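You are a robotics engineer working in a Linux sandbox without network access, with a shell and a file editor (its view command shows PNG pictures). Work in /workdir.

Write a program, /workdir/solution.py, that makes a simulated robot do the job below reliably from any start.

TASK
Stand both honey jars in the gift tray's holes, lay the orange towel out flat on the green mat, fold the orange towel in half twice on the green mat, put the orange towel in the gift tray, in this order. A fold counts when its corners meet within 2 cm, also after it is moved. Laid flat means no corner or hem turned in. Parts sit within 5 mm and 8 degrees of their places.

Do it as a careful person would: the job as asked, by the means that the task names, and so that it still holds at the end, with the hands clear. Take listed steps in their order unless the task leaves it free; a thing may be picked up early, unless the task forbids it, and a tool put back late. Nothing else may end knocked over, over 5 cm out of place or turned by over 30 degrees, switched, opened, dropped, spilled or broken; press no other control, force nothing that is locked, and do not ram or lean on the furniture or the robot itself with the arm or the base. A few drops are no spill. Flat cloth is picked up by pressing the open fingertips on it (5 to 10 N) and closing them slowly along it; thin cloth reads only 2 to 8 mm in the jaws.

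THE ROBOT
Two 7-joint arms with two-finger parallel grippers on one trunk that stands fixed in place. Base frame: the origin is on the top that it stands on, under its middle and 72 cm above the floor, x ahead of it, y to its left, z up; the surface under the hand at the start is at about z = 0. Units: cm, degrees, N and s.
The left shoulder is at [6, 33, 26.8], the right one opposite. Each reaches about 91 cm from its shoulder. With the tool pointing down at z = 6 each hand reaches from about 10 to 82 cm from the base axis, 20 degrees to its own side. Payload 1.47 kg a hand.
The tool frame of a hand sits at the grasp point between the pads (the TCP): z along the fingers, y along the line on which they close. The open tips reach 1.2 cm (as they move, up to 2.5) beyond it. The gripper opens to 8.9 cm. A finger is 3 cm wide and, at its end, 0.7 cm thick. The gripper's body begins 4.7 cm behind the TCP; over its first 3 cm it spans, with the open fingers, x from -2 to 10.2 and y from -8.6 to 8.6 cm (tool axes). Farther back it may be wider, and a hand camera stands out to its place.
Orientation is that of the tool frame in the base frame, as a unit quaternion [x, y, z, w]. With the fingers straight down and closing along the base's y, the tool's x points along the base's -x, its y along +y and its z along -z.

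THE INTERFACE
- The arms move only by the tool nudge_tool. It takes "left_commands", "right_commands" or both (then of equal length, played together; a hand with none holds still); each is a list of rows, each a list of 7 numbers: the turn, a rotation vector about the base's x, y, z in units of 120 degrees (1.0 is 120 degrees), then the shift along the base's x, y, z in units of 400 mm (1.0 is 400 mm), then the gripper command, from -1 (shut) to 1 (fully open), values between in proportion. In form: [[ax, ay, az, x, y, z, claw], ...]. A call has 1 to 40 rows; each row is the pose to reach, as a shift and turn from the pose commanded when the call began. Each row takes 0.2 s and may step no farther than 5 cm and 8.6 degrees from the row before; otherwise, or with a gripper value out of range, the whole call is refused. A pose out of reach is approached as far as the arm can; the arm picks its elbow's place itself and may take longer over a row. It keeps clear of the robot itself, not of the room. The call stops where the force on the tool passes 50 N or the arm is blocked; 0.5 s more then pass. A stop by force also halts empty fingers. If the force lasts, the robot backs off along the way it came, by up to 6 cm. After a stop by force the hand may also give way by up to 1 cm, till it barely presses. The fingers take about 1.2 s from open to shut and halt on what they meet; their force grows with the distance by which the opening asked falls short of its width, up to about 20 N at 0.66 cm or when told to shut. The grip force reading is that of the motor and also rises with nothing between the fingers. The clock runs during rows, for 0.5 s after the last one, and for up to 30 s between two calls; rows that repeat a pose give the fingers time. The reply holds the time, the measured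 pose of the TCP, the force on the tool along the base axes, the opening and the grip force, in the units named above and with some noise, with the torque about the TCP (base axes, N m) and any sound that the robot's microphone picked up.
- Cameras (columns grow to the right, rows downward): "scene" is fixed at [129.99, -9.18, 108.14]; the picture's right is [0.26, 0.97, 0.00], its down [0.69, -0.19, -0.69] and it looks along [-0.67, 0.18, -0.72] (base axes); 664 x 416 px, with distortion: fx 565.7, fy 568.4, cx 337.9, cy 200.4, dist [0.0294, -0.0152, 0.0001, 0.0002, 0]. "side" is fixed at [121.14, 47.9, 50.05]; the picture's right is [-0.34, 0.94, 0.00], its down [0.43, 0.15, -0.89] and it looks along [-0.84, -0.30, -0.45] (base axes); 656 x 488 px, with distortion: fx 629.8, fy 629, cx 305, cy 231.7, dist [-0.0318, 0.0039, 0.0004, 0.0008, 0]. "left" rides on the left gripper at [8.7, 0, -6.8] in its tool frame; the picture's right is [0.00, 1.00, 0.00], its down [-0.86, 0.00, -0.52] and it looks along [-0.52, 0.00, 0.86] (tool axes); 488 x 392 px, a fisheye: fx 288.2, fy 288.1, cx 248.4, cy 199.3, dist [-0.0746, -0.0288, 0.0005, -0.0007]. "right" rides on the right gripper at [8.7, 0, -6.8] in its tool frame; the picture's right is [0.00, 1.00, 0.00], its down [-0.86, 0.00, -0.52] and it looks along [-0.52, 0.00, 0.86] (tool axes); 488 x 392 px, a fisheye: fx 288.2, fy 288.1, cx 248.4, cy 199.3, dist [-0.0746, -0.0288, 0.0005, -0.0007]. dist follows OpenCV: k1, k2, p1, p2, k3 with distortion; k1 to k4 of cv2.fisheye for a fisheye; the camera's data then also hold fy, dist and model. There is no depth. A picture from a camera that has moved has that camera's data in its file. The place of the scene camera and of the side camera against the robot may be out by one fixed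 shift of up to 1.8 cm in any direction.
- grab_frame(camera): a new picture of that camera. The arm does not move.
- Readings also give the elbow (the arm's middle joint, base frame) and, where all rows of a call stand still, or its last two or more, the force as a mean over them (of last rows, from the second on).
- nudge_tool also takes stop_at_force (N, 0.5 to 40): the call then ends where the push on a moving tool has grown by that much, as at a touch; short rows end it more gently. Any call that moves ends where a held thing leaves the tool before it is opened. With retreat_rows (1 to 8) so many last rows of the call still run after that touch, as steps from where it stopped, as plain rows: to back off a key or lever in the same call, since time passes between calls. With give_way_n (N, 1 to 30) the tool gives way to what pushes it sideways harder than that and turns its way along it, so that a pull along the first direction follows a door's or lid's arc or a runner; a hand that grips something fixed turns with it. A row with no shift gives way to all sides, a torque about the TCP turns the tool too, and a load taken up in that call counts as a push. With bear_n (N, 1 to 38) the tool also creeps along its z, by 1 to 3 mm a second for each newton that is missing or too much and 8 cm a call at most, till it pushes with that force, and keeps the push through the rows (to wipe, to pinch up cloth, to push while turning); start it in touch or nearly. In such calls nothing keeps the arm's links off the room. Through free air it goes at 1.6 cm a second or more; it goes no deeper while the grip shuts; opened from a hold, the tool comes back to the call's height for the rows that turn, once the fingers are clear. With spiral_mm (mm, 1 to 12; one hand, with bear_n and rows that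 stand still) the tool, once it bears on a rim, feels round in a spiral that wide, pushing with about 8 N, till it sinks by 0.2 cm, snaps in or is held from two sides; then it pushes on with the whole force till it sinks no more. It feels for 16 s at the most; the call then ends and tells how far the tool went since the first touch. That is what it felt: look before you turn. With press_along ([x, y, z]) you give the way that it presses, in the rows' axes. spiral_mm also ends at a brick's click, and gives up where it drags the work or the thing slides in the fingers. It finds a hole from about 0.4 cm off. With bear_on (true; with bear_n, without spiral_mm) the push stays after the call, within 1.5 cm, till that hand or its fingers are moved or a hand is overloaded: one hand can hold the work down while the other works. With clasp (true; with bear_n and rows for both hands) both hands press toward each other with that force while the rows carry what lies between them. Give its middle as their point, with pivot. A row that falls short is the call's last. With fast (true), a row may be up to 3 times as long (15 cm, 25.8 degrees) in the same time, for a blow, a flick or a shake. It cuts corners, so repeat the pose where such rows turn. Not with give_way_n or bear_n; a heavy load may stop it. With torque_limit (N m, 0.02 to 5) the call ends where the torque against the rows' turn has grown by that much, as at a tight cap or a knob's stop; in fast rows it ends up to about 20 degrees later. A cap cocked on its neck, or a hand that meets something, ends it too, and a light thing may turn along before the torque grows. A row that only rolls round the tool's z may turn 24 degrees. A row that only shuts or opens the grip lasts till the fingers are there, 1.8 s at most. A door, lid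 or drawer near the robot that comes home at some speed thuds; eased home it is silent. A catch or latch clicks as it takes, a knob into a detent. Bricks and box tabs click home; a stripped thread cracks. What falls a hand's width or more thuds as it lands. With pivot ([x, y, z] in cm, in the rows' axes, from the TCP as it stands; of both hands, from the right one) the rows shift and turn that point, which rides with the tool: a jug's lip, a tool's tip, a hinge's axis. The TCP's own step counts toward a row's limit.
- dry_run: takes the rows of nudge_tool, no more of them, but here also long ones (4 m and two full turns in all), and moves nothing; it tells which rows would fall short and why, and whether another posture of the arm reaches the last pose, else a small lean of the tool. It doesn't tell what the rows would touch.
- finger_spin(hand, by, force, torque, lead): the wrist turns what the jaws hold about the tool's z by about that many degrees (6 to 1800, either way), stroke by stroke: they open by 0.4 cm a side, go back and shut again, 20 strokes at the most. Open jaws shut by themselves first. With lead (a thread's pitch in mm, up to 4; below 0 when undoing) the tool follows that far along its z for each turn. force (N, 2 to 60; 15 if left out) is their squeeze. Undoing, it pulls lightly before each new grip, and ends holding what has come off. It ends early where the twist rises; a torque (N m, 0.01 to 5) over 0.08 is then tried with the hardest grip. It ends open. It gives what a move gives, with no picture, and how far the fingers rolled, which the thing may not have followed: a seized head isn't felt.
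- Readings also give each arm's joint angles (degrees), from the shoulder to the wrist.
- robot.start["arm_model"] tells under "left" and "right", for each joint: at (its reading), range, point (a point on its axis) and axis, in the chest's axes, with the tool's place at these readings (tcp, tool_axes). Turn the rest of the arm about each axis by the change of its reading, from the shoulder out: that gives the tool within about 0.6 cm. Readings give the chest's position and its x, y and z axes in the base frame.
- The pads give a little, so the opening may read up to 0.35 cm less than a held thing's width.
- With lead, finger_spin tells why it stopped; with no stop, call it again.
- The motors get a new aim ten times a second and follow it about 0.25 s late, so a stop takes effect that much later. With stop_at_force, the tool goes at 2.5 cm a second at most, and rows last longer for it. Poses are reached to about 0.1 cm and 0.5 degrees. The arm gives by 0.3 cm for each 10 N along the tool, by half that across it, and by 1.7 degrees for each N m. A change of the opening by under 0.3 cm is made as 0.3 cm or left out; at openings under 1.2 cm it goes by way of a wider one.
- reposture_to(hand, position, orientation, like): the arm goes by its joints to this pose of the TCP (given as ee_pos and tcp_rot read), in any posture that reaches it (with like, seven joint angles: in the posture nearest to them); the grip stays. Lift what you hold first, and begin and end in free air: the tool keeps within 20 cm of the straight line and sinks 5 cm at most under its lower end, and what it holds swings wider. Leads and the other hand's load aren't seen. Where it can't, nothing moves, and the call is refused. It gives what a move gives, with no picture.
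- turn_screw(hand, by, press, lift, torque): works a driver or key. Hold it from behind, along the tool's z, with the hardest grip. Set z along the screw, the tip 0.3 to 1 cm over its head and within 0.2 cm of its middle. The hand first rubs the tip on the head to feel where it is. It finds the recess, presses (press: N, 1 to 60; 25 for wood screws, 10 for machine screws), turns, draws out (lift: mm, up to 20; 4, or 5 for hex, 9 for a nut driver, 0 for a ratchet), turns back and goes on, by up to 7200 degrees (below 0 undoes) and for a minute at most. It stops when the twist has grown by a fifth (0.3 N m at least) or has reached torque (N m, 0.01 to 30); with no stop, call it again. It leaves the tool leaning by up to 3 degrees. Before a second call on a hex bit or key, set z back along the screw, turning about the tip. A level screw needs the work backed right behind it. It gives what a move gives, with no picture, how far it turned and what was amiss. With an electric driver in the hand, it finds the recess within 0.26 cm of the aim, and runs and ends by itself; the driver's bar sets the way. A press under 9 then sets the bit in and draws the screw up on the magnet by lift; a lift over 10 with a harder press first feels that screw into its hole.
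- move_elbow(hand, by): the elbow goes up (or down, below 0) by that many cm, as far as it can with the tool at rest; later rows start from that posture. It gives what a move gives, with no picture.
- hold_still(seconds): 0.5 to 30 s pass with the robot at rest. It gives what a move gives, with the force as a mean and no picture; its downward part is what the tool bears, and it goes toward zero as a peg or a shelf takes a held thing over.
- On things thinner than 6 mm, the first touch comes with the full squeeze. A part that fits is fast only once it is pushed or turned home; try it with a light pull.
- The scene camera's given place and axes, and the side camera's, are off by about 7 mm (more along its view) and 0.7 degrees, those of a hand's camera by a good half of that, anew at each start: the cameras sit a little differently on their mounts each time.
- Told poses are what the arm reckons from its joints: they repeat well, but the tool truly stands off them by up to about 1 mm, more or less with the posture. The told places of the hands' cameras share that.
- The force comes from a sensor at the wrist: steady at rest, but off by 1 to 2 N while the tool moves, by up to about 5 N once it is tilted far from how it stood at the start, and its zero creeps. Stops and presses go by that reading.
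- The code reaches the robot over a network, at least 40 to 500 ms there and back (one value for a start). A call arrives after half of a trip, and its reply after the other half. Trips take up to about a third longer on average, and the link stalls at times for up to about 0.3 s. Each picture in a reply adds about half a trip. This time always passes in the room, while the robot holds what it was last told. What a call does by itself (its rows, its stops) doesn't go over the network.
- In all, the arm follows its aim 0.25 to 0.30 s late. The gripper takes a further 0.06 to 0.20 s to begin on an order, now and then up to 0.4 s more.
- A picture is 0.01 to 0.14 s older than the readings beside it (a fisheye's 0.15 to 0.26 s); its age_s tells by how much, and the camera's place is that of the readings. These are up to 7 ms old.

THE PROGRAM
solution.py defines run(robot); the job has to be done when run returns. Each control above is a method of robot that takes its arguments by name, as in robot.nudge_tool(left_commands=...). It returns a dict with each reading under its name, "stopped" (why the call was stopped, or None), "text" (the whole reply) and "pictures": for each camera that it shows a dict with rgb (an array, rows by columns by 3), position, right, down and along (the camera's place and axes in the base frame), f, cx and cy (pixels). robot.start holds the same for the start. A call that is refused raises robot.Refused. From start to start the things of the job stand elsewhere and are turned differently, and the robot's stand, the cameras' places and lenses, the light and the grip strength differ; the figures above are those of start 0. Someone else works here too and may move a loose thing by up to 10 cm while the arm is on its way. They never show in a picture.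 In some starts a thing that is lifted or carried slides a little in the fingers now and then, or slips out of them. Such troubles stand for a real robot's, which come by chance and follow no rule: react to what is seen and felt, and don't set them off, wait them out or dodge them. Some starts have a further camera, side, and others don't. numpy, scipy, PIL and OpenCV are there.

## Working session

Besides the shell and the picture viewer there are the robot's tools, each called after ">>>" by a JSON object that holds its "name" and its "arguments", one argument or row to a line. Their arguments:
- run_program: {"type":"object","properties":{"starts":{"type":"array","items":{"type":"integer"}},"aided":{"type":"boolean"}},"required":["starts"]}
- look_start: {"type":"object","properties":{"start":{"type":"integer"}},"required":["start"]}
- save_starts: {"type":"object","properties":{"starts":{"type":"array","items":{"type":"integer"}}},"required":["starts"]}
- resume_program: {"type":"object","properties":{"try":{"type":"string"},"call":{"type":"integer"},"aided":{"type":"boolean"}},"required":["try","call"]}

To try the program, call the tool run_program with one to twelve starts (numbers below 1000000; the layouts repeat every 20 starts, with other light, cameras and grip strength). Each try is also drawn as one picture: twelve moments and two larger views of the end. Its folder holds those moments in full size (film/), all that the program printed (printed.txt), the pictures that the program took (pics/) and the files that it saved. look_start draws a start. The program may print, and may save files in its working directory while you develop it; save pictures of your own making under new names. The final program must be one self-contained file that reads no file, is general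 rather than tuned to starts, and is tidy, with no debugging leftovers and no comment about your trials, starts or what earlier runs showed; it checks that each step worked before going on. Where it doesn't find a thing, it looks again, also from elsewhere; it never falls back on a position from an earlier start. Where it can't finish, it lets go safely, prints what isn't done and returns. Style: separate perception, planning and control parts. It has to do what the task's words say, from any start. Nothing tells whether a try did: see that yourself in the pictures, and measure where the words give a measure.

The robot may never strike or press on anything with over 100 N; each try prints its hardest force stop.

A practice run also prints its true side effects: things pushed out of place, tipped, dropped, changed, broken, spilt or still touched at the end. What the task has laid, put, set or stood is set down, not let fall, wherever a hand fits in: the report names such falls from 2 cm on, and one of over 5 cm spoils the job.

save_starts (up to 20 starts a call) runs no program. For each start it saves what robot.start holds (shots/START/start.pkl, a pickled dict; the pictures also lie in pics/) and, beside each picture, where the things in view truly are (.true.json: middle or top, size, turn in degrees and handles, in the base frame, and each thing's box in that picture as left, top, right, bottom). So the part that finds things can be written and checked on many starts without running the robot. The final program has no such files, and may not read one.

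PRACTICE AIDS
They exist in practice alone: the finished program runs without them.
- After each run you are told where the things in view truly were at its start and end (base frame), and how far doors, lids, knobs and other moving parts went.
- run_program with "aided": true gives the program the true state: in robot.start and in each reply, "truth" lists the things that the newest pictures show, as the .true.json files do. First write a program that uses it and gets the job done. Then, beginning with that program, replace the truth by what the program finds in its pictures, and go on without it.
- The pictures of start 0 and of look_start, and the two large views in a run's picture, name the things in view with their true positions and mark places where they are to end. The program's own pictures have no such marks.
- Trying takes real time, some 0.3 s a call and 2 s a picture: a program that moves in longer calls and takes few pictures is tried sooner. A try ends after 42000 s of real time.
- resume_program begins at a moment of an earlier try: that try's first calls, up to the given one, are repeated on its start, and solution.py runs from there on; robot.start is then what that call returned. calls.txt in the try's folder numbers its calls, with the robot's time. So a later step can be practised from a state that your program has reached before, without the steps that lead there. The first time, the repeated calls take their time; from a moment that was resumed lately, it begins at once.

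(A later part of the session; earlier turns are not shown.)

>>> {"name": "run_program", "arguments": {
  "starts": [0,1,2,7,9,11,16,18],
  "aided": true
}}

```text
start 0: the program ran to its end; ended at 731 s after 253 calls; force stops 0; side effects: none; picture: runs/031_start0/film.png
truly, at the start (base frame, cm): little honey jar middle [42.1, 20.3, 3.8], turned 66.0 degrees; little honey jar middle [42.7, 30.6, 3.8], turned 115.0 degrees; orange towel middle [49.5, -22.0, 2.1], its own corners [[38.7, -31.2, 0.6], [40.2, -22.8, 0.1], [61.4, -16.7, 0.7], [45.2, -26.2, 5.6]], 20% lying open; green mat top [40.0, 10.5, 0.0], turned 90.0 degrees; gift tray top [47.5, 48.0, 0.5], turned 90.0 degrees; gift tray middle [44.0, 48.0, 1.8], turned 90.0 degrees
truly, at the end (base frame, cm): little honey jar middle [29.9, 40.9, 4.3], turned 103.0 degrees; little honey jar middle [30.0, 55.0, 4.3], turned -153.0 degrees; orange towel middle [31.7, 7.9, 0.3], its own corners [[36.9, 25.6, 0.7], [24.3, 27.3, 0.1], [19.9, -10.7, 0.1], [36.9, -12.6, 0.1]], 52% lying open; green mat top [40.0, 10.5, 0.0], turned 90.0 degrees; gift tray top [47.5, 48.0, 0.5], turned 90.0 degrees; gift tray middle [44.0, 48.0, 1.8], turned 90.0 degrees

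start 1: the program ran to its end; ended at 441 s after 171 calls; force stops 0; side effects: none; picture: runs/031_start1/film.png
truly, at the start (base frame, cm): little honey jar middle [32.7, 19.0, 3.8], turned 65.0 degrees; little honey jar middle [39.1, 28.3, 3.8], turned 114.0 degrees; orange towel middle [44.5, -22.0, 2.1], its own corners [[33.7, -31.2, 0.6], [35.2, -22.8, 0.1], [56.4, -16.7, 0.7], [40.2, -26.2, 5.6]], 20% lying open; green mat top [35.0, 10.5, 0.0], turned 90.0 degrees; gift tray top [42.5, 48.0, 0.5], turned 90.0 degrees; gift tray middle [39.0, 48.0, 1.8], turned 90.0 degrees
truly, at the end (base frame, cm): little honey jar middle [25.0, 40.8, 4.3], turned 115.0 degrees; little honey jar middle [25.0, 55.0, 4.3], turned 156.0 degrees; orange towel middle [51.4, 6.8, 0.3], its own corners [[62.6, 26.8, 0.8], [57.8, 11.1, 0.1], [31.9, -12.1, 0.4], [59.6, -10.0, 0.1]], 58% lying open; green mat top [35.0, 10.5, 0.0], turned 90.0 degrees; gift tray top [42.5, 48.0, 0.5], turned 90.0 degrees; gift tray middle [39.0, 48.0, 1.8], turned 90.0 degrees

start 2: the program ran to its end; ended at 398 s after 178 calls; force stops 0; side effects: none; picture: runs/031_start2/film.png
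truly, at the start (base frame, cm): little honey jar middle [45.1, 14.2, 3.8], turned 58.0 degrees; little honey jar middle [41.0, 26.5, 3.8], turned 93.0 degrees; orange towel middle [49.5, -27.0, 2.1], its own corners [[38.7, -36.2, 0.6], [40.2, -27.8, 0.1], [61.4, -21.7, 0.7], [45.2, -31.2, 5.6]], 20% lying open; green mat top [40.0, 5.5, 0.0], turned 90.0 degrees; gift tray top [47.5, 43.0, 0.5], turned 90.0 degrees; gift tray middle [44.0, 43.0, 1.8], turned 90.0 degrees
truly, at the end (base frame, cm): little honey jar middle [29.9, 35.8, 4.3], turned 91.0 degrees; little honey jar middle [30.0, 49.8, 4.3], turned 152.0 degrees; orange towel middle [48.1, 43.3, 2.3], its own corners [[43.7, 37.9, 0.7], [43.6, 37.7, 0.6], [44.3, 40.5, 0.6], [42.7, 37.4, 0.6]], 18% lying open; green mat top [40.0, 5.5, 0.0], turned 90.0 degrees; gift tray top [47.5, 43.0, 0.5], turned 90.0 degrees; gift tray middle [44.0, 43.0, 1.8], turned 90.0 degrees

start 7: the program crashed; ended at 404 s after 172 calls; force stops 0; side effects: none; picture: runs/031_start7/film.png
truly, at the start (base frame, cm): little honey jar middle [20.7, 20.6, 3.8], turned 114.0 degrees; little honey jar middle [23.7, 31.7, 3.8], turned 69.0 degrees; orange towel middle [29.5, -17.0, 2.1], its own corners [[18.7, -26.2, 0.6], [20.3, -17.8, 0.1], [41.4, -11.7, 0.7], [25.2, -21.2, 5.6]], 20% lying open; green mat top [20.0, 15.5, 0.0], turned 90.0 degrees; gift tray top [27.5, 53.0, 0.5], turned 90.0 degrees; gift tray middle [24.0, 53.0, 1.8], turned 90.0 degrees
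truly, at the end (base frame, cm): little honey jar middle [9.8, 60.0, 4.3], turned -124.0 degrees; little honey jar middle [9.8, 46.1, 4.3], turned 147.0 degrees; orange towel middle [32.2, 10.2, 0.6], its own corners [[23.1, 2.2, 0.1], [23.6, 3.8, 0.8], [21.7, 4.4, 1.8], [22.6, 2.7, 1.5]], 26% lying open; green mat top [20.0, 15.5, 0.0], turned 90.0 degrees; gift tray top [27.5, 53.0, 0.5], turned 90.0 degrees; hive feeder middle [17.0, 28.2, -26.3], turned 90.0 degrees; gift tray middle [24.0, 53.0, 1.8], turned 90.0 degrees; wax frame middle [0.0, 24.0, -26.4], turned 90.0 degrees; feed hole cork middle [16.5, -1.0, -30.0], turned 90.0 degrees; wax frame middle [0.0, 28.5, -26.4], turned 90.0 degrees; mating hive middle [0.8, 7.0, -24.8], turned 90.0 degrees; hive board middle [8.5, 7.0, -30.9], turned 90.0 degrees; entrance slide middle [22.2, 39.5, -29.1], turned 90.0 degrees; vent slide middle [14.2, 39.5, -28.6], turned 90.0 degrees; wax frame middle [0.0, 33.0, -26.4], turned 90.0 degrees
Traceback (most recent call last):
  File "solution.py", line 1003, in run
    try: _run(robot)
         ~~~~^^^^^^^
  File "solution.py", line 946, in run
    job.hands.travel({hand: parked(hand) for hand in HANDS})
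    ~~~~~~~~~~~~~~~~^^^^^^^^^^^^^^^^^^^^^^^^^^^^^^^^^^^^^^^^
  File "solution.py", line 587, in travel
    raise Setback(stopped)
<run_path>.Setback: fell short

start 9: the program crashed; ended at 343 s after 183 calls; force stops 0; side effects: none; picture: runs/031_start9/film.png
truly, at the start (base frame, cm): little honey jar middle [31.9, 21.9, 3.8], turned 71.0 degrees; little honey jar middle [35.3, 31.6, 3.8], turned 54.0 degrees; orange towel middle [39.5, -17.0, 2.1], its own corners [[28.7, -26.2, 0.6], [30.3, -17.8, 0.1], [51.4, -11.7, 0.7], [35.2, -21.2, 5.6]], 20% lying open; green mat top [30.0, 15.5, 0.0], turned 90.0 degrees; gift tray top [37.5, 53.0, 0.5], turned 90.0 degrees; gift tray middle [34.0, 53.0, 1.8], turned 90.0 degrees
truly, at the end (base frame, cm): little honey jar middle [26.2, 53.3, 4.3], turned 139.0 degrees; little honey jar middle [35.4, 51.7, 3.1], turned -31.0 degrees; orange towel middle [39.5, -17.0, 2.1], its own corners [[28.7, -26.2, 0.6], [30.3, -17.8, 0.1], [51.4, -11.7, 0.7], [35.2, -21.2, 5.6]], 20% lying open; green mat top [30.0, 15.5, 0.0], turned 90.0 degrees; gift tray top [44.4, 48.0, 0.5], turned 95.0 degrees; gift tray middle [40.9, 47.7, 1.8], turned 95.0 degrees
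Traceback (most recent call last):
  File "solution.py", line 1003, in run
    try: _run(robot)
         ~~~~^^^^^^^
  File "solution.py", line 939, in run
    job.stand_jars()
    ~~~~~~~~~~~~~~^^
  File "solution.py", line 719, in stand_jars
    self.fill_hole(hand, hole, holes[:count])
    ~~~~~~~~~~~~~~^^^^^^^^^^^^^^^^^^^^^^^^^^^
  File "solution.py", line 979, in g
    try: r=f(*a,**k)
           ~^^^^^^^^
  File "solution.py", line 735, in fill_hole
    raise Setback('a jar does not stand in its hole')
<run_path>.Setback: a jar does not stand in its hole

start 11: the program crashed; ended at 314 s after 168 calls; force stops 0; side effects: none; picture: runs/031_start11/film.png
truly, at the start (base frame, cm): little honey jar middle [34.2, 24.0, 3.8], turned 64.0 degrees; little honey jar middle [38.9, 32.5, 3.8], turned 115.0 degrees; orange towel middle [44.5, -17.0, 2.1], its own corners [[33.7, -26.2, 0.6], [35.3, -17.8, 0.1], [56.4, -11.7, 0.7], [40.2, -21.2, 5.6]], 20% lying open; green mat top [35.0, 15.5, 0.0], turned 90.0 degrees; gift tray top [42.5, 53.0, 0.5], turned 90.0 degrees; gift tray middle [39.0, 53.0, 1.8], turned 90.0 degrees
truly, at the end (base frame, cm): little honey jar middle [24.7, 45.8, 4.3], turned 116.0 degrees; little honey jar middle [38.4, 33.0, 4.3], turned 88.0 degrees; orange towel middle [44.5, -17.0, 2.1], its own corners [[33.7, -26.2, 0.6], [35.3, -17.8, 0.1], [56.4, -11.7, 0.7], [40.2, -21.2, 5.6]], 20% lying open; green mat top [35.0, 15.5, 0.0], turned 90.0 degrees; gift tray top [42.5, 39.5, 0.5], turned 92.0 degrees; gift tray middle [39.1, 39.4, 1.8], turned 92.0 degrees
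Traceback (most recent call last):
  File "solution.py", line 1003, in run
    try: _run(robot)
         ~~~~^^^^^^^
  File "solution.py", line 939, in run
    job.stand_jars()
    ~~~~~~~~~~~~~~^^
  File "solution.py", line 719, in stand_jars
    self.fill_hole(hand, hole, holes[:count])
    ~~~~~~~~~~~~~~^^^^^^^^^^^^^^^^^^^^^^^^^^^
  File "solution.py", line 979, in g
    try: r=f(*a,**k)
           ~^^^^^^^^
  File "solution.py", line 735, in fill_hole
    raise Setback('a jar does not stand in its hole')
<run_path>.Setback: a jar does not stand in its hole

start 16: the program ran to its end; ended at 586 s after 209 calls; force stops 0; side effects: none; picture: runs/031_start16/film.png
truly, at the start (base frame, cm): little honey jar middle [20.8, 20.2, 3.8], turned 124.0 degrees; little honey jar middle [23.8, 37.1, 3.8], turned 96.0 degrees; orange towel middle [29.5, -17.0, 2.1], its own corners [[18.7, -26.2, 0.6], [20.3, -17.8, 0.1], [41.4, -11.7, 0.7], [25.2, -21.2, 5.6]], 20% lying open; green mat top [20.0, 15.5, 0.0], turned 90.0 degrees; gift tray top [27.5, 53.0, 0.5], turned 90.0 degrees; gift tray middle [24.0, 53.0, 1.8], turned 90.0 degrees
truly, at the end (base frame, cm): little honey jar middle [9.9, 60.1, 4.3], turned -114.0 degrees; little honey jar middle [9.7, 46.0, 4.3], turned 156.0 degrees; orange towel middle [32.4, 11.7, 0.7], its own corners [[22.0, 6.2, 0.4], [31.3, 1.2, 0.1], [20.7, 4.5, 0.1], [21.8, 8.3, 0.1]], 27% lying open; green mat top [20.0, 15.5, 0.0], turned 90.0 degrees; gift tray top [27.5, 53.0, 0.5], turned 90.0 degrees; gift tray middle [24.0, 53.0, 1.8], turned 90.0 degrees

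start 18: the program ran to its end; ended at 489 s after 185 calls; force stops 0; side effects: none; picture: runs/031_start18/film.png
truly, at the start (base frame, cm): little honey jar middle [32.9, 20.7, 3.8], turned 115.0 degrees; little honey jar middle [33.3, 29.1, 3.8], turned 80.0 degrees; orange towel middle [44.5, -22.0, 2.1], its own corners [[33.7, -31.2, 0.6], [35.2, -22.8, 0.1], [56.4, -16.7, 0.7], [40.2, -26.2, 5.6]], 20% lying open; green mat top [35.0, 10.5, 0.0], turned 90.0 degrees; gift tray top [42.5, 48.0, 0.5], turned 90.0 degrees; gift tray middle [39.0, 48.0, 1.8], turned 90.0 degrees
truly, at the end (base frame, cm): little honey jar middle [24.9, 40.8, 4.3], turned 162.0 degrees; little honey jar middle [25.0, 54.9, 4.3], turned -177.0 degrees; orange towel middle [50.9, 4.7, 0.4], its own corners [[33.2, -15.7, 1.6], [58.5, -7.9, 0.2], [58.7, 28.1, 1.3], [55.4, 8.0, 0.1]], 52% lying open; green mat top [35.0, 10.5, 0.0], turned 90.0 degrees; gift tray top [42.5, 48.0, 0.5], turned 90.0 degrees; gift tray middle [39.0, 48.0, 1.8], turned 90.0 degrees
```

```bash
cd /workdir; python3 dev/s.py 031 | cut -c1-900; for s in 9 11; do grep -E 'stop:|!!' runs/031_start$s/log.txt | sed 's/C\[\[.*//; s/  */ /g' | cut -c1-230 | head -4; done; for s in 7 16; do grep -E 'stop:' runs/031_start$s/log.txt | sed 's/C\[\[.*//; s/  */ /g' | cut -c1-250 | head -3; done
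```

```text
0: w88 t1 w20 t4 w29 S49 t0 w20/29 S34 t1 t3 t1 t3 t1 t3 !!take_hem:no long hem lies clear@291 w35 t0 w33 t3 w24 S48 t2 w33/29 S35 t0 t1 !!gather:pose is now the measured one@464 t0 t2 w29/35 R29.8x39.5 flaw1.89 t0 t2 w35/29 t2 t2 w68/29 R30.3x41.0 flaw3.73 t0 t2 !!gather:towel is not in the fingers@610 t0 t2 w29/29 t3 t1 w24/68 R30.3x41.9 flaw3.27 t0 t1 w24/29 !!spread:the towel does not lie flat@713 END@731 41.8
1: w67 t2 w24 t9 w36 S48 t0 w24/29 S37 t6 t0 t6 t0 t6 t0 !!take_hem:no long hem lies clear@260 w19 t6 w91 t7 w29 S38 t2 w89/31 S37 t8 t0 t8 t0 t8 t0 !!take_hem:no long hem lies clear@432 END@440 49.6
2: !!take_jar:fingers met something beside the jar@53 !!move_jar:pose is now the measured one@78 w76 t1 w16 t9 w36 S50 t0 w16/23 S38 t1 t1 w36/29 R30.2x43.3 flaw2.18 
     FLAT o0.94 top2.2 d27.7,40.6,29.9,42.5 w29/29 R22.0x31.6 F1 1.7,3.4 w65/43 R22.8x16.9 F2 7.1 w115 PACK 3.5 END@397 3.5
7: !!take_jar:jar is not in the fingers@63 w108 t0 w24 t9 w29 S49 t0 w24/24 S38 t0 t0 w31/41 R31.5x42.6 slid R31.5x42.2 flaw0.39 
     FLAT o1.00 top1.3 d30.8,42.8,31.0,42.2 w29/24 R21.5x32.0 F1 1.1,1.0 w43/41 !!fold_again:fell short@385 !!trail_out:fell short@394 <run_path>.Setback: fell short
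9: !!take_jar:fingers met something beside the jar@60 !!seat_jar:did not go into the hole@115 !!move_jar:jar is not where it was@178 !!move_jar:jar is not where it was@209 !!move_jar:jar is not where it was@240 !!move_jar:jar is not where it was@271 !!move_jar:jar is not where it was@301 !!move_jar:jar is not where it was@332 !!fill_hole:does not stand in its hole@343 <run_path>.Setback: a jar does not stand in its hole
11: !!seat_jar:did not go into the hole@101 !!move_jar:jar is not where it was@162 !!move_jar:jar is not where it was@191 !!move_jar:jar is not where it was@219 !!move_jar:jar is not where it was@248 !!move_jar:jar is not where it was@276 !!move_jar:jar is not where it was@305 !!fill_hole:does not stand in its hole@313 <run_path>.Setback: a jar does not stand in its hole
16: w64 t7 w84 t9 w24 S47 t0 w84/28 S39 t3 t0 !!gather:towel is not in the fingers@271 t3 t0 !!gather:pose is now the measured one@298 t3 t0 !!take_hem:no long hem lies clear@307 w76 t3 w28 t2 w28 S39 t1 w28/68 S37 t0 t1 w40/32 R22.4x41.5 slid R31.5x41.7 flaw0.69 
     FLAT o0.98 top1.7 d30.4,39.8,29.3,42.0 w20/28 R22.1x32.1 F1 6.8,1.6 w48/40 !!fold_again:fell short@573 END@585 11.9
18: w141 t5 w24 t8 w24 S47 t0 w24/24 S37 t10 t0 w24/24 R18.3x41.0 flaw6.51 t3 t2 t2 t2 t3 t2 !!take_hem:no long hem lies clear@301 w36 t0 w27 t18 w60 S49 t2 w33/33 S36 t3 t2 t4 t2 t3 t2 !!take_hem:no long hem lies clear@480 END@488 50.7
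 60.6 !! take_jar the fingers met something beside the jar l[35.2,31.4,9.5] w6.96 r[31.0,-51.2,28.0] w8.88 
 115.0 stop: stopped in row 3 (left hand): it sank and bears again, or is held from two sides; the commanded pose is now th l[19.0,59.5,9.2] w5.32 r[31.0,-51.2,28.0] w8.88 goal [ 19.5 59.8 10.8 242. 1.5 -0.3 0. ] [-59 -20 -6 162 0
 115.0 !! seat_jar the jar did not go into the hole l[19.0,59.5,9.2] w5.32 r[31.0,-51.2,28.0] w8.88 
 178.7 !! move_jar the jar is not where it was l[31.6,-16.9,19.1] w8.88 r[31.0,-51.1,28.0] w8.88 
 101.1 !! seat_jar the jar did not go into the hole l[25.8,59.2,11.3] w5.08 r[31.0,-51.2,28.0] w8.88 
 162.9 !! move_jar the jar is not where it was l[26.5,27.4,18.9] w8.88 r[30.9,-51.2,28.1] w8.88 
 191.3 !! move_jar the jar is not where it was l[26.5,27.4,19.0] w8.88 r[31.0,-51.2,28.0] w8.88 
 219.7 !! move_jar the jar is not where it was l[26.4,27.3,19.0] w8.88 r[30.9,-51.2,28.0] w8.88 
 380.4 stop: fell short l[22.4,16.5,4.0] w2.95 r[41.2,16.5,6.5] w3.00 goal [ 22.3 16.5 9.6 180. 0. -30. 3. ] [ 41.2 16.5 9.6 180. 0. -30. 3. ] [ 65 -73 -106 181 -90 47 58] [ 57 70 13 34 -26 104 64]
 381.4 stop: fell short l[22.5,16.4,4.4] w2.95 r[41.2,16.5,8.0] w3.00 goal [ 22.3 16.5 9.6 180. 0. -30. 3. ] [ 41.2 16.5 9.6 180. 0. -30. 3. ] [ 64 -79 -106 181 -90 53 58] [ 56 68 13 35 -26 104 64]
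 382.5 stop: fell short l[22.7,16.4,5.4] w2.95 r[41.1,16.6,10.8] w3.00 goal [ 26.8 7.3 21.4 180. 13. -0. 8.9] [ 31. -51.1 28. 180. 0. 0. 8.9] [ 61 -90 -106 181 -90 64 58] [ 58 71 12 26 -26 110 62]
 298.5 stop: stopped in row 3 (left hand): the held thing left the tool; the commanded pose is now the measured one l[38.1,31.9,4.4] w0.08 r[29.1,0.0,4.2] w0.28 goal [ 38.1 31.6 4.8 163.8 0.3 -0.4 0. ] [ 29.3 0.4 4.7 164.4 0. 0.3 0. ] [ 82 -58 -88 15
 573.1 stop: fell short l[21.8,15.4,4.6] w0.48 r[41.3,16.6,3.7] w0.36 goal [ 21.8 16.6 3.6 180. -0. -30. 0. ] [ 41.3 16.6 3.6 180. -0. -30. 0. ] [ 71 -75 -100 181 -90 50 67] [ 59 71 5 37 -19 99 63]
```

```bash
cd /workdir && ls && wc -l src/*.py dev/*.py && cat src/a_head.py
```

```text
dev
log.txt
pics
runs
shots
solution.py
src
start0
   51 src/a_head.py
  287 src/b_perception.py
  133 src/c_planning.py
  182 src/d_control.py
  293 src/e_job.py
  167 dev/base0.py
   22 dev/cam.py
   21 dev/e1.py
   12 dev/e10.py
   20 dev/e11.py
   21 dev/e12.py
   14 dev/e13.py
   21 dev/e14.py
   15 dev/e15.py
   13 dev/e16.py
   19 dev/e17.py
   26 dev/e2.py
   21 dev/e3.py
   18 dev/e4.py
   16 dev/e5.py
   32 dev/e6.py
   27 dev/e7.py
   17 dev/e8.py
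   14 dev/e9.py
   16 dev/lib.py
   17 dev/mont.py
   31 dev/s.py
   17 dev/s2.py
   16 dev/t1.py
   11 dev/t2.py
   26 dev/t3.py
   14 dev/t4.py
   59 dev/trace.py
   51 dev/x1.py
   39 dev/x2.py
 1759 total
"""Stand the honey jars in the gift tray, spread the towel on the mat, fold it twice and put it in the tray.

Lengths are in cm, angles in degrees, forces in N, all in the robot's base frame.
"""
from dataclasses import dataclass

import cv2
import numpy as np
from scipy.optimize import least_squares
from scipy.spatial.transform import Rotation

cv2.setNumThreads(1)

HANDS = ('left', 'right')
SHOULDER = {'left': np.array([6., 33.]), 'right': np.array([6., -33.])}
FEET, FOOT_RADIUS = (*SHOULDER.values(), np.zeros(2)), 6.3
CAMERA_IN_TOOL = (8.7, 0., -6.8)
FULL_GAP = 8.9

JAR_RADIUS, JAR_HEIGHT, LID_RADIUS = 2.6, 7.6, 2.52
JAR_GRIP, JAR_GAP = 6.3, 7.
TRAY_SIZE, TRAY_RIM, TRAY_FLOOR = np.array([36., 21.8]), 3.6, .5
HOLES, HOLE_RADIUS, HOLE_RIM = ((-14.2, -7.), (-14.2, 7.)), 2.78, 2.5
COMPARTMENT = (3.5, 0.)
TOWEL_LENGTH, TOWEL_WIDTH = 43., 31.5
ONE_LAYER = .125


class Setback(Exception):
    """A step did not come out as planned."""


def unit(v):
    return np.asarray(v, float) / max(np.linalg.norm(v), 1e-9)


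def heading(angle):
    return np.array([np.cos(np.radians(angle)), np.sin(np.radians(angle))])


def bearing(v):
    return float(np.degrees(np.arctan2(v[1], v[0])))


def normal(v):
    return np.array([-v[1], v[0]])


def nearest_turn(angle, wanted, period=180.):
    """The angle, changed by whole periods, that comes closest to the wanted one."""
    return angle + period * round((wanted - angle) / period)
```

```bash
cd /workdir && cat src/b_perception.py
```

```text
# --------------------------------------------------------------- perception

@dataclass
class Rectangle:
    middle: np.ndarray
    turn: float
    size: np.ndarray

    def axes(self):
        return np.array([heading(self.turn), heading(self.turn + 90)])

    def local(self, xy):
        return (xy - self.middle) @ self.axes().T

    def place(self, x, y):
        return self.middle + np.array([x, y]) @ self.axes()

    def outside(self, xy):
        """How far points lie beyond the nearest side; below zero inside."""
        return (np.abs(self.local(xy)) - self.size / 2).max(-1)

    def corners(self):
        return np.array([self.place(*(self.size / 2 * s)) for s in ((-1, -1), (1, -1), (1, 1), (-1, 1))])

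    @staticmethod
    def around(points):
        middle, size, turn = cv2.minAreaRect(np.float32(points))
        upright = nearest_turn(turn, 0., 90.)
        return Rectangle(np.array(middle), upright, np.array(size[::-1] if round((upright - turn) / 90) % 2 else size))


class View:
    """A picture of a hand's fisheye camera, taken with open fingers; mount corrects the camera's told place."""

    def __init__(self, picture, mount=np.zeros(6)):
        self.picture = picture
        told = np.array([picture['right'], picture['down'], picture['along']], float)
        self.origin = np.array(picture['position'], float) + mount[:3] @ told
        self.axes = Rotation.from_rotvec(mount[3:], degrees=True).as_matrix() @ told
        self.focus = np.array([picture['f'], picture['fy']])
        self.centre = np.array([picture['cx'], picture['cy']])

    def bend(self, angle):
        return angle * np.polyval([*self.picture['dist'][3::-1], 1.], angle ** 2)

    def pixels(self, points):
        d = (points - self.origin) @ self.axes.T
        off = np.linalg.norm(d[..., :2], axis=-1, keepdims=True) + 1e-9
        return self.centre + self.focus * d[..., :2] / off * self.bend(np.minimum(np.arctan2(off, d[..., 2:]), 1.2))

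    def on_level(self, pixels, z=0.):
        d = (pixels - self.centre) / self.focus
        off = np.linalg.norm(d, axis=-1, keepdims=True) + 1e-9
        angles = np.linspace(0, 1.2, 240)
        rays = np.concatenate([d / off * np.tan(np.interp(off, self.bend(angles), angles)), np.ones_like(off)], -1)
        rays = rays @ self.axes
        return self.origin[:2] + rays[..., :2] * (z - self.origin[2]) / np.minimum(rays[..., 2:], -1e-3)

    def shows(self, pixels):
        """Whether the pixels lie in the picture and clear of the hand's own fingers and body."""
        across, down = np.moveaxis(pixels - self.centre, -1, 0)
        framed = ((pixels > 2) & (pixels < np.array(self.picture['rgb'].shape[1::-1]) - 3)).all(-1)
        return framed & (np.hypot(across, down) < 245) & (down < 142) & ((down < 36) | (np.abs(across) < 72))


class Plan:
    """A view redrawn as seen from straight above, true to scale for what lies at the height z."""

    def __init__(self, view, middle, reach, z=0., cell=.15):
        steps = np.arange(-reach, reach, cell)
        self.cell, self.z, self.first = cell, z, np.asarray(middle) - reach
        self.xy = np.stack(np.meshgrid(steps, steps), -1) + middle
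        pixels = view.pixels(np.dstack([self.xy, np.full(self.xy.shape[:2], z)]))
        self.seen = view.shows(pixels)
        self.rgb = cv2.remap(np.float32(view.picture['rgb']), np.float32(pixels), None, cv2.INTER_LINEAR)

    def disc(self, width):
        return cv2.getStructuringElement(cv2.MORPH_ELLIPSE, (int(width / self.cell) | 1,) * 2)

    def morph(self, mask, how, width):
        return cv2.morphologyEx(np.uint8(mask), how, self.disc(width)) > 0

    def blur(self, image, width):
        return cv2.GaussianBlur(np.float32(image), (0, 0), width / self.cell)

    def outline(self, mask):
        return self.first + self.cell * largest_outline(mask)


def largest_outline(mask):
    outlines = cv2.findContours(np.uint8(mask), cv2.RETR_EXTERNAL, cv2.CHAIN_APPROX_NONE)[0]
    return max(outlines, key=cv2.contourArea)[:, 0].astype(float) if outlines else np.zeros((0, 2))


def is_green(rgb):
    red, green, blue = np.moveaxis(np.float32(rgb), -1, 0)
    return (green > 1.24 * red + 3) & (green > 1.02 * blue + 2)


def warmth(rgb):
    """Near 0 for white and grey, about 0.25 for pale wood, over 0.5 for orange and gold."""
    return (rgb[..., 0] - rgb[..., 2]) / (rgb[..., 0] + rgb[..., 2] + 10.)


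def snap_to_edge(rgb, pixels):
    """Moves pixels near an edge of the mat's green to the steepest place of that edge."""
    red = cv2.GaussianBlur(np.float32(rgb[..., 0]), (0, 0), .9)
    slope = np.dstack([cv2.Sobel(red, cv2.CV_32F, 1, 0), cv2.Sobel(red, cv2.CV_32F, 0, 1)])
    offsets = np.linspace(-2.5, 2.5, 11)
    for _ in range(2):
        across = cv2.remap(slope, np.float32(pixels[None]), None, cv2.INTER_LINEAR)[0]
        across /= np.linalg.norm(across, axis=1, keepdims=True) + 1e-6
        samples = cv2.remap(slope, np.float32(pixels + offsets[:, None, None] * across), None, cv2.INTER_LINEAR)
        weight = np.maximum((samples * across).sum(-1), 0) ** 3 + 1e-6
        pixels = pixels + (offsets @ weight / weight.sum(0))[:, None] * across
    return pixels


def mat_edge(view):
    """Pixels on the outline of the green area."""
    pixels = largest_outline(is_green(cv2.GaussianBlur(view.picture['rgb'], (0, 0), .8)))[::4]
    pixels = pixels[view.shows(pixels)]
    return snap_to_edge(view.picture['rgb'], pixels) if len(pixels) else pixels


def mat_points(view):
    return view.on_level(mat_edge(view))


def rough_mat(view):
    points = mat_points(view)
    return Rectangle.around(points) if len(points) > 60 else None


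def fit_mat(pictures, mat):
    """Fits the mat's sides and the cameras' mounts to one another; pictures is a list of (hand, picture)."""
    edges = [mat_edge(View(picture)) for _, picture in pictures]

    def unpack(p):
        return Rectangle(p[:2], p[2], p[3:5]), dict(zip(HANDS, p[5:].reshape(2, 6)))

    def misfit(p):
        sides, mounts = unpack(p)
        return [sides.outside(View(picture, mounts[hand]).on_level(edge))
                for (hand, picture), edge in zip(pictures, edges)]

    p = np.r_[mat.middle, mat.turn, mat.size, np.zeros(12)]
    for slack in (3., 1., .4, .25):
        near = np.abs(np.concatenate(misfit(p))) < slack
        p = least_squares(lambda q: np.r_[np.concatenate(misfit(q))[near], .3 * q[5:]], p,
                          loss='soft_l1', f_scale=slack / 4, max_nfev=12).x
    return unpack(p)


def edge_directions(plan):
    """For each cell twice the direction of its edge, as a complex number of size 1 where the edge is clear."""
    shades = np.log(plan.blur(plan.rgb, plan.cell) + 8)
    slope = cv2.Sobel(shades, cv2.CV_32F, 1, 0) + 1j * cv2.Sobel(shades, cv2.CV_32F, 0, 1)
    edges = (slope ** 2).sum(-1)
    return edges / (np.abs(edges) + .05) * plan.seen


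def ring(radius, middle=(0., 0.)):
    """A drawing of a circle: its points and their normals as complex numbers."""
    spokes = np.exp(2j * np.pi * np.arange(0, 1, .01 / radius))
    return complex(*middle) + radius * spokes, spokes


def frame(size):
    corners = Rectangle(np.zeros(2), 0., size).corners() @ [1, 1j]
    sides = [np.linspace(a, b, int(8 * abs(b - a))) for a, b in zip(corners, np.roll(corners, -1))]
    return np.concatenate(sides), np.concatenate([np.full(len(s), 1j * np.exp(1j * np.angle(s[1] - s[0]))) for s in sides])


def match(plan, edges, points, normals):
    """How well a drawing fits the edges at each cell, from -1 to 1."""
    half = int(np.abs(np.r_[points.real, points.imag]).max() / plan.cell) + 4
    stencil = np.zeros((2 * half + 1,) * 2, complex)
    cells = np.int32(np.round([points.imag / plan.cell, points.real / plan.cell])) + half
    np.add.at(stencil, tuple(cells), normals ** 2 / len(points))
    return sum(cv2.filter2D(np.float32(part(edges)), -1, plan.blur(part(stencil), .9 * plan.cell),
                            borderType=cv2.BORDER_CONSTANT) for part in (np.real, np.imag))


def circles(plan, radius, least):
    """Middles of round edges of that radius, the clearest first."""
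    score = match(plan, edge_directions(plan), *ring(radius))
    peaks = np.argwhere((score > least) & (score >= cv2.dilate(score, plan.disc(4 * radius))))
    found = []
    for row, column in sorted(peaks, key=lambda peak: -score[tuple(peak)]):
        top = np.s_[max(row - 3, 0):row + 4, max(column - 3, 0):column + 4]
        weight = np.maximum(score[top] - .85 * score[row, column], 0)
        found.append(np.tensordot(weight, plan.xy[top], 2) / weight.sum())
    return found


def find_tray(view):
    """The tray by its rim and its holes, which lie at its own minus x end; None if it isn't seen well."""
    plan = Plan(view, view.origin[:2], 45., TRAY_RIM - .3, .35)
    edges = edge_directions(plan)
    parts = [frame(TRAY_SIZE)] + [ring(HOLE_RADIUS, hole) for hole in HOLES]
    points, normals = (np.concatenate(part) for part in zip(*parts))

    def best_at(turn):
        spin = np.exp(1j * np.radians(turn))
        score = match(plan, edges, points * spin, normals * spin)
        return score.max(), turn, plan.xy[np.unravel_index(score.argmax(), score.shape)]

    rough = max((best_at(turn) for turn in range(-180, 180, 4)), key=lambda fit: fit[0])[1]
    score, turn, middle = max((best_at(rough + k / 2) for k in range(-5, 6)), key=lambda fit: fit[0])
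    tray = Rectangle(middle, turn, TRAY_SIZE)
    wooden = np.mean(warmth(plan.rgb[plan.seen & (tray.outside(plan.xy) < 0)]) > .03) > .7
    return tray if score > .5 and wooden else None


def find_hole(view, near):
    found = circles(Plan(view, near, 5., HOLE_RIM, .1), HOLE_RADIUS, .3)
    return next((hole for hole in found if np.linalg.norm(hole - near) < 1.2), None)


def find_lids(view, near, reach, z=JAR_HEIGHT):
    """Middles of golden lids at the height z."""
    plan = Plan(view, near, reach, z, .1 if reach < 16 else .15)
    lids = []
    for middle in circles(plan, LID_RADIUS, .6):
        red, green, blue = plan.rgb[np.linalg.norm(plan.xy - middle, axis=-1) < .8 * LID_RADIUS].mean(0)
        if green > 1.08 * blue and 1.4 * green > red > .85 * green:
            lids.append(middle)
    return lids


def find_heap(view, mat, tray):
    """The place where orange stripes lie thickest on the table, or None."""
    plan = Plan(view, view.origin[:2], 45., 2., .25)
    warm = warmth(plan.blur(plan.rgb, .2))
    pale_or_green = (warm < .22) & (plan.rgb.max(-1) > 45) & plan.seen
    table = plan.morph(plan.morph(pale_or_green, cv2.MORPH_OPEN, .8), cv2.MORPH_CLOSE, 5.)
    orange = (warm > .38) & (plan.rgb[..., 0] > 1.25 * plan.rgb[..., 1])
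    stripes = orange & table & plan.seen & (tray.outside(plan.xy) > 2.5) & (mat.outside(plan.xy) < 30)
    density = plan.blur(stripes, 3.)
    return plan.xy[np.unravel_index(density.argmax(), density.shape)] if density.max() > .08 else None


def clear_of_robot(xy):
    return np.min([np.linalg.norm(xy - foot, axis=-1) for foot in FEET], axis=0) - FOOT_RADIUS


class Silhouette:
    """The outline of the cloth on the mat; edge is the part of it that shows against the green."""

    def __init__(self, view, mat, z=.3):
        plan = Plan(view, mat.middle, 32., z)
        self.shown = lambda xy, margin: (mat.outside(xy) < -margin) & (clear_of_robot(xy) > margin)
        field = plan.seen & self.shown(plan.xy, .5)
        green = is_green(plan.blur(plan.rgb, .12))
        cloth = plan.morph(field & ~green, cv2.MORPH_OPEN, .7)
        cells = largest_outline(cloth).astype(int)
        self.outline = plan.first + plan.cell * cells
        self.edge = self.outline[plan.morph(field, cv2.MORPH_ERODE, .5)[cells[:, 1], cells[:, 0]]]
        if len(self.edge) < 80:
            raise Setback('the towel is not on the mat')
        pixels = view.pixels(np.c_[self.edge, np.full(len(self.edge), z)])
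        self.edge = view.on_level(snap_to_edge(view.picture['rgb'], pixels), z)
        self.inside = plan.xy[cloth]

    def tip(self, direction):
        """The point that sticks out farthest in that direction, and the way from it into the cloth."""
        tip = self.outline[np.argmax(self.outline @ direction)]
        return tip, unit(self.inside[np.linalg.norm(self.inside - tip, axis=1) < 4.5].mean(0) - tip)

    def rectangle(self, size):
        """The rectangle of about that size that fits the edge best."""
        rough = Rectangle.around(self.outline)

        def misfit(p):
            return np.r_[Rectangle(p[:2], p[2], p[3:]).outside(self.edge), .7 * (p[3:] - size)]

        p = least_squares(misfit, np.r_[rough.middle, rough.turn, rough.size], loss='soft_l1', f_scale=.2).x
        return Rectangle(p[:2], p[2], p[3:])

    def flaw(self, sheet):
        """How far the cloth's edge and corners stray from the rectangle at most."""
        corners = sheet.corners()[self.shown(sheet.corners(), .9)]
        missing = [np.linalg.norm(self.outline - corner, axis=1).min() for corner in corners]
        return max([np.abs(sheet.outside(self.edge)).max(), *missing])
```

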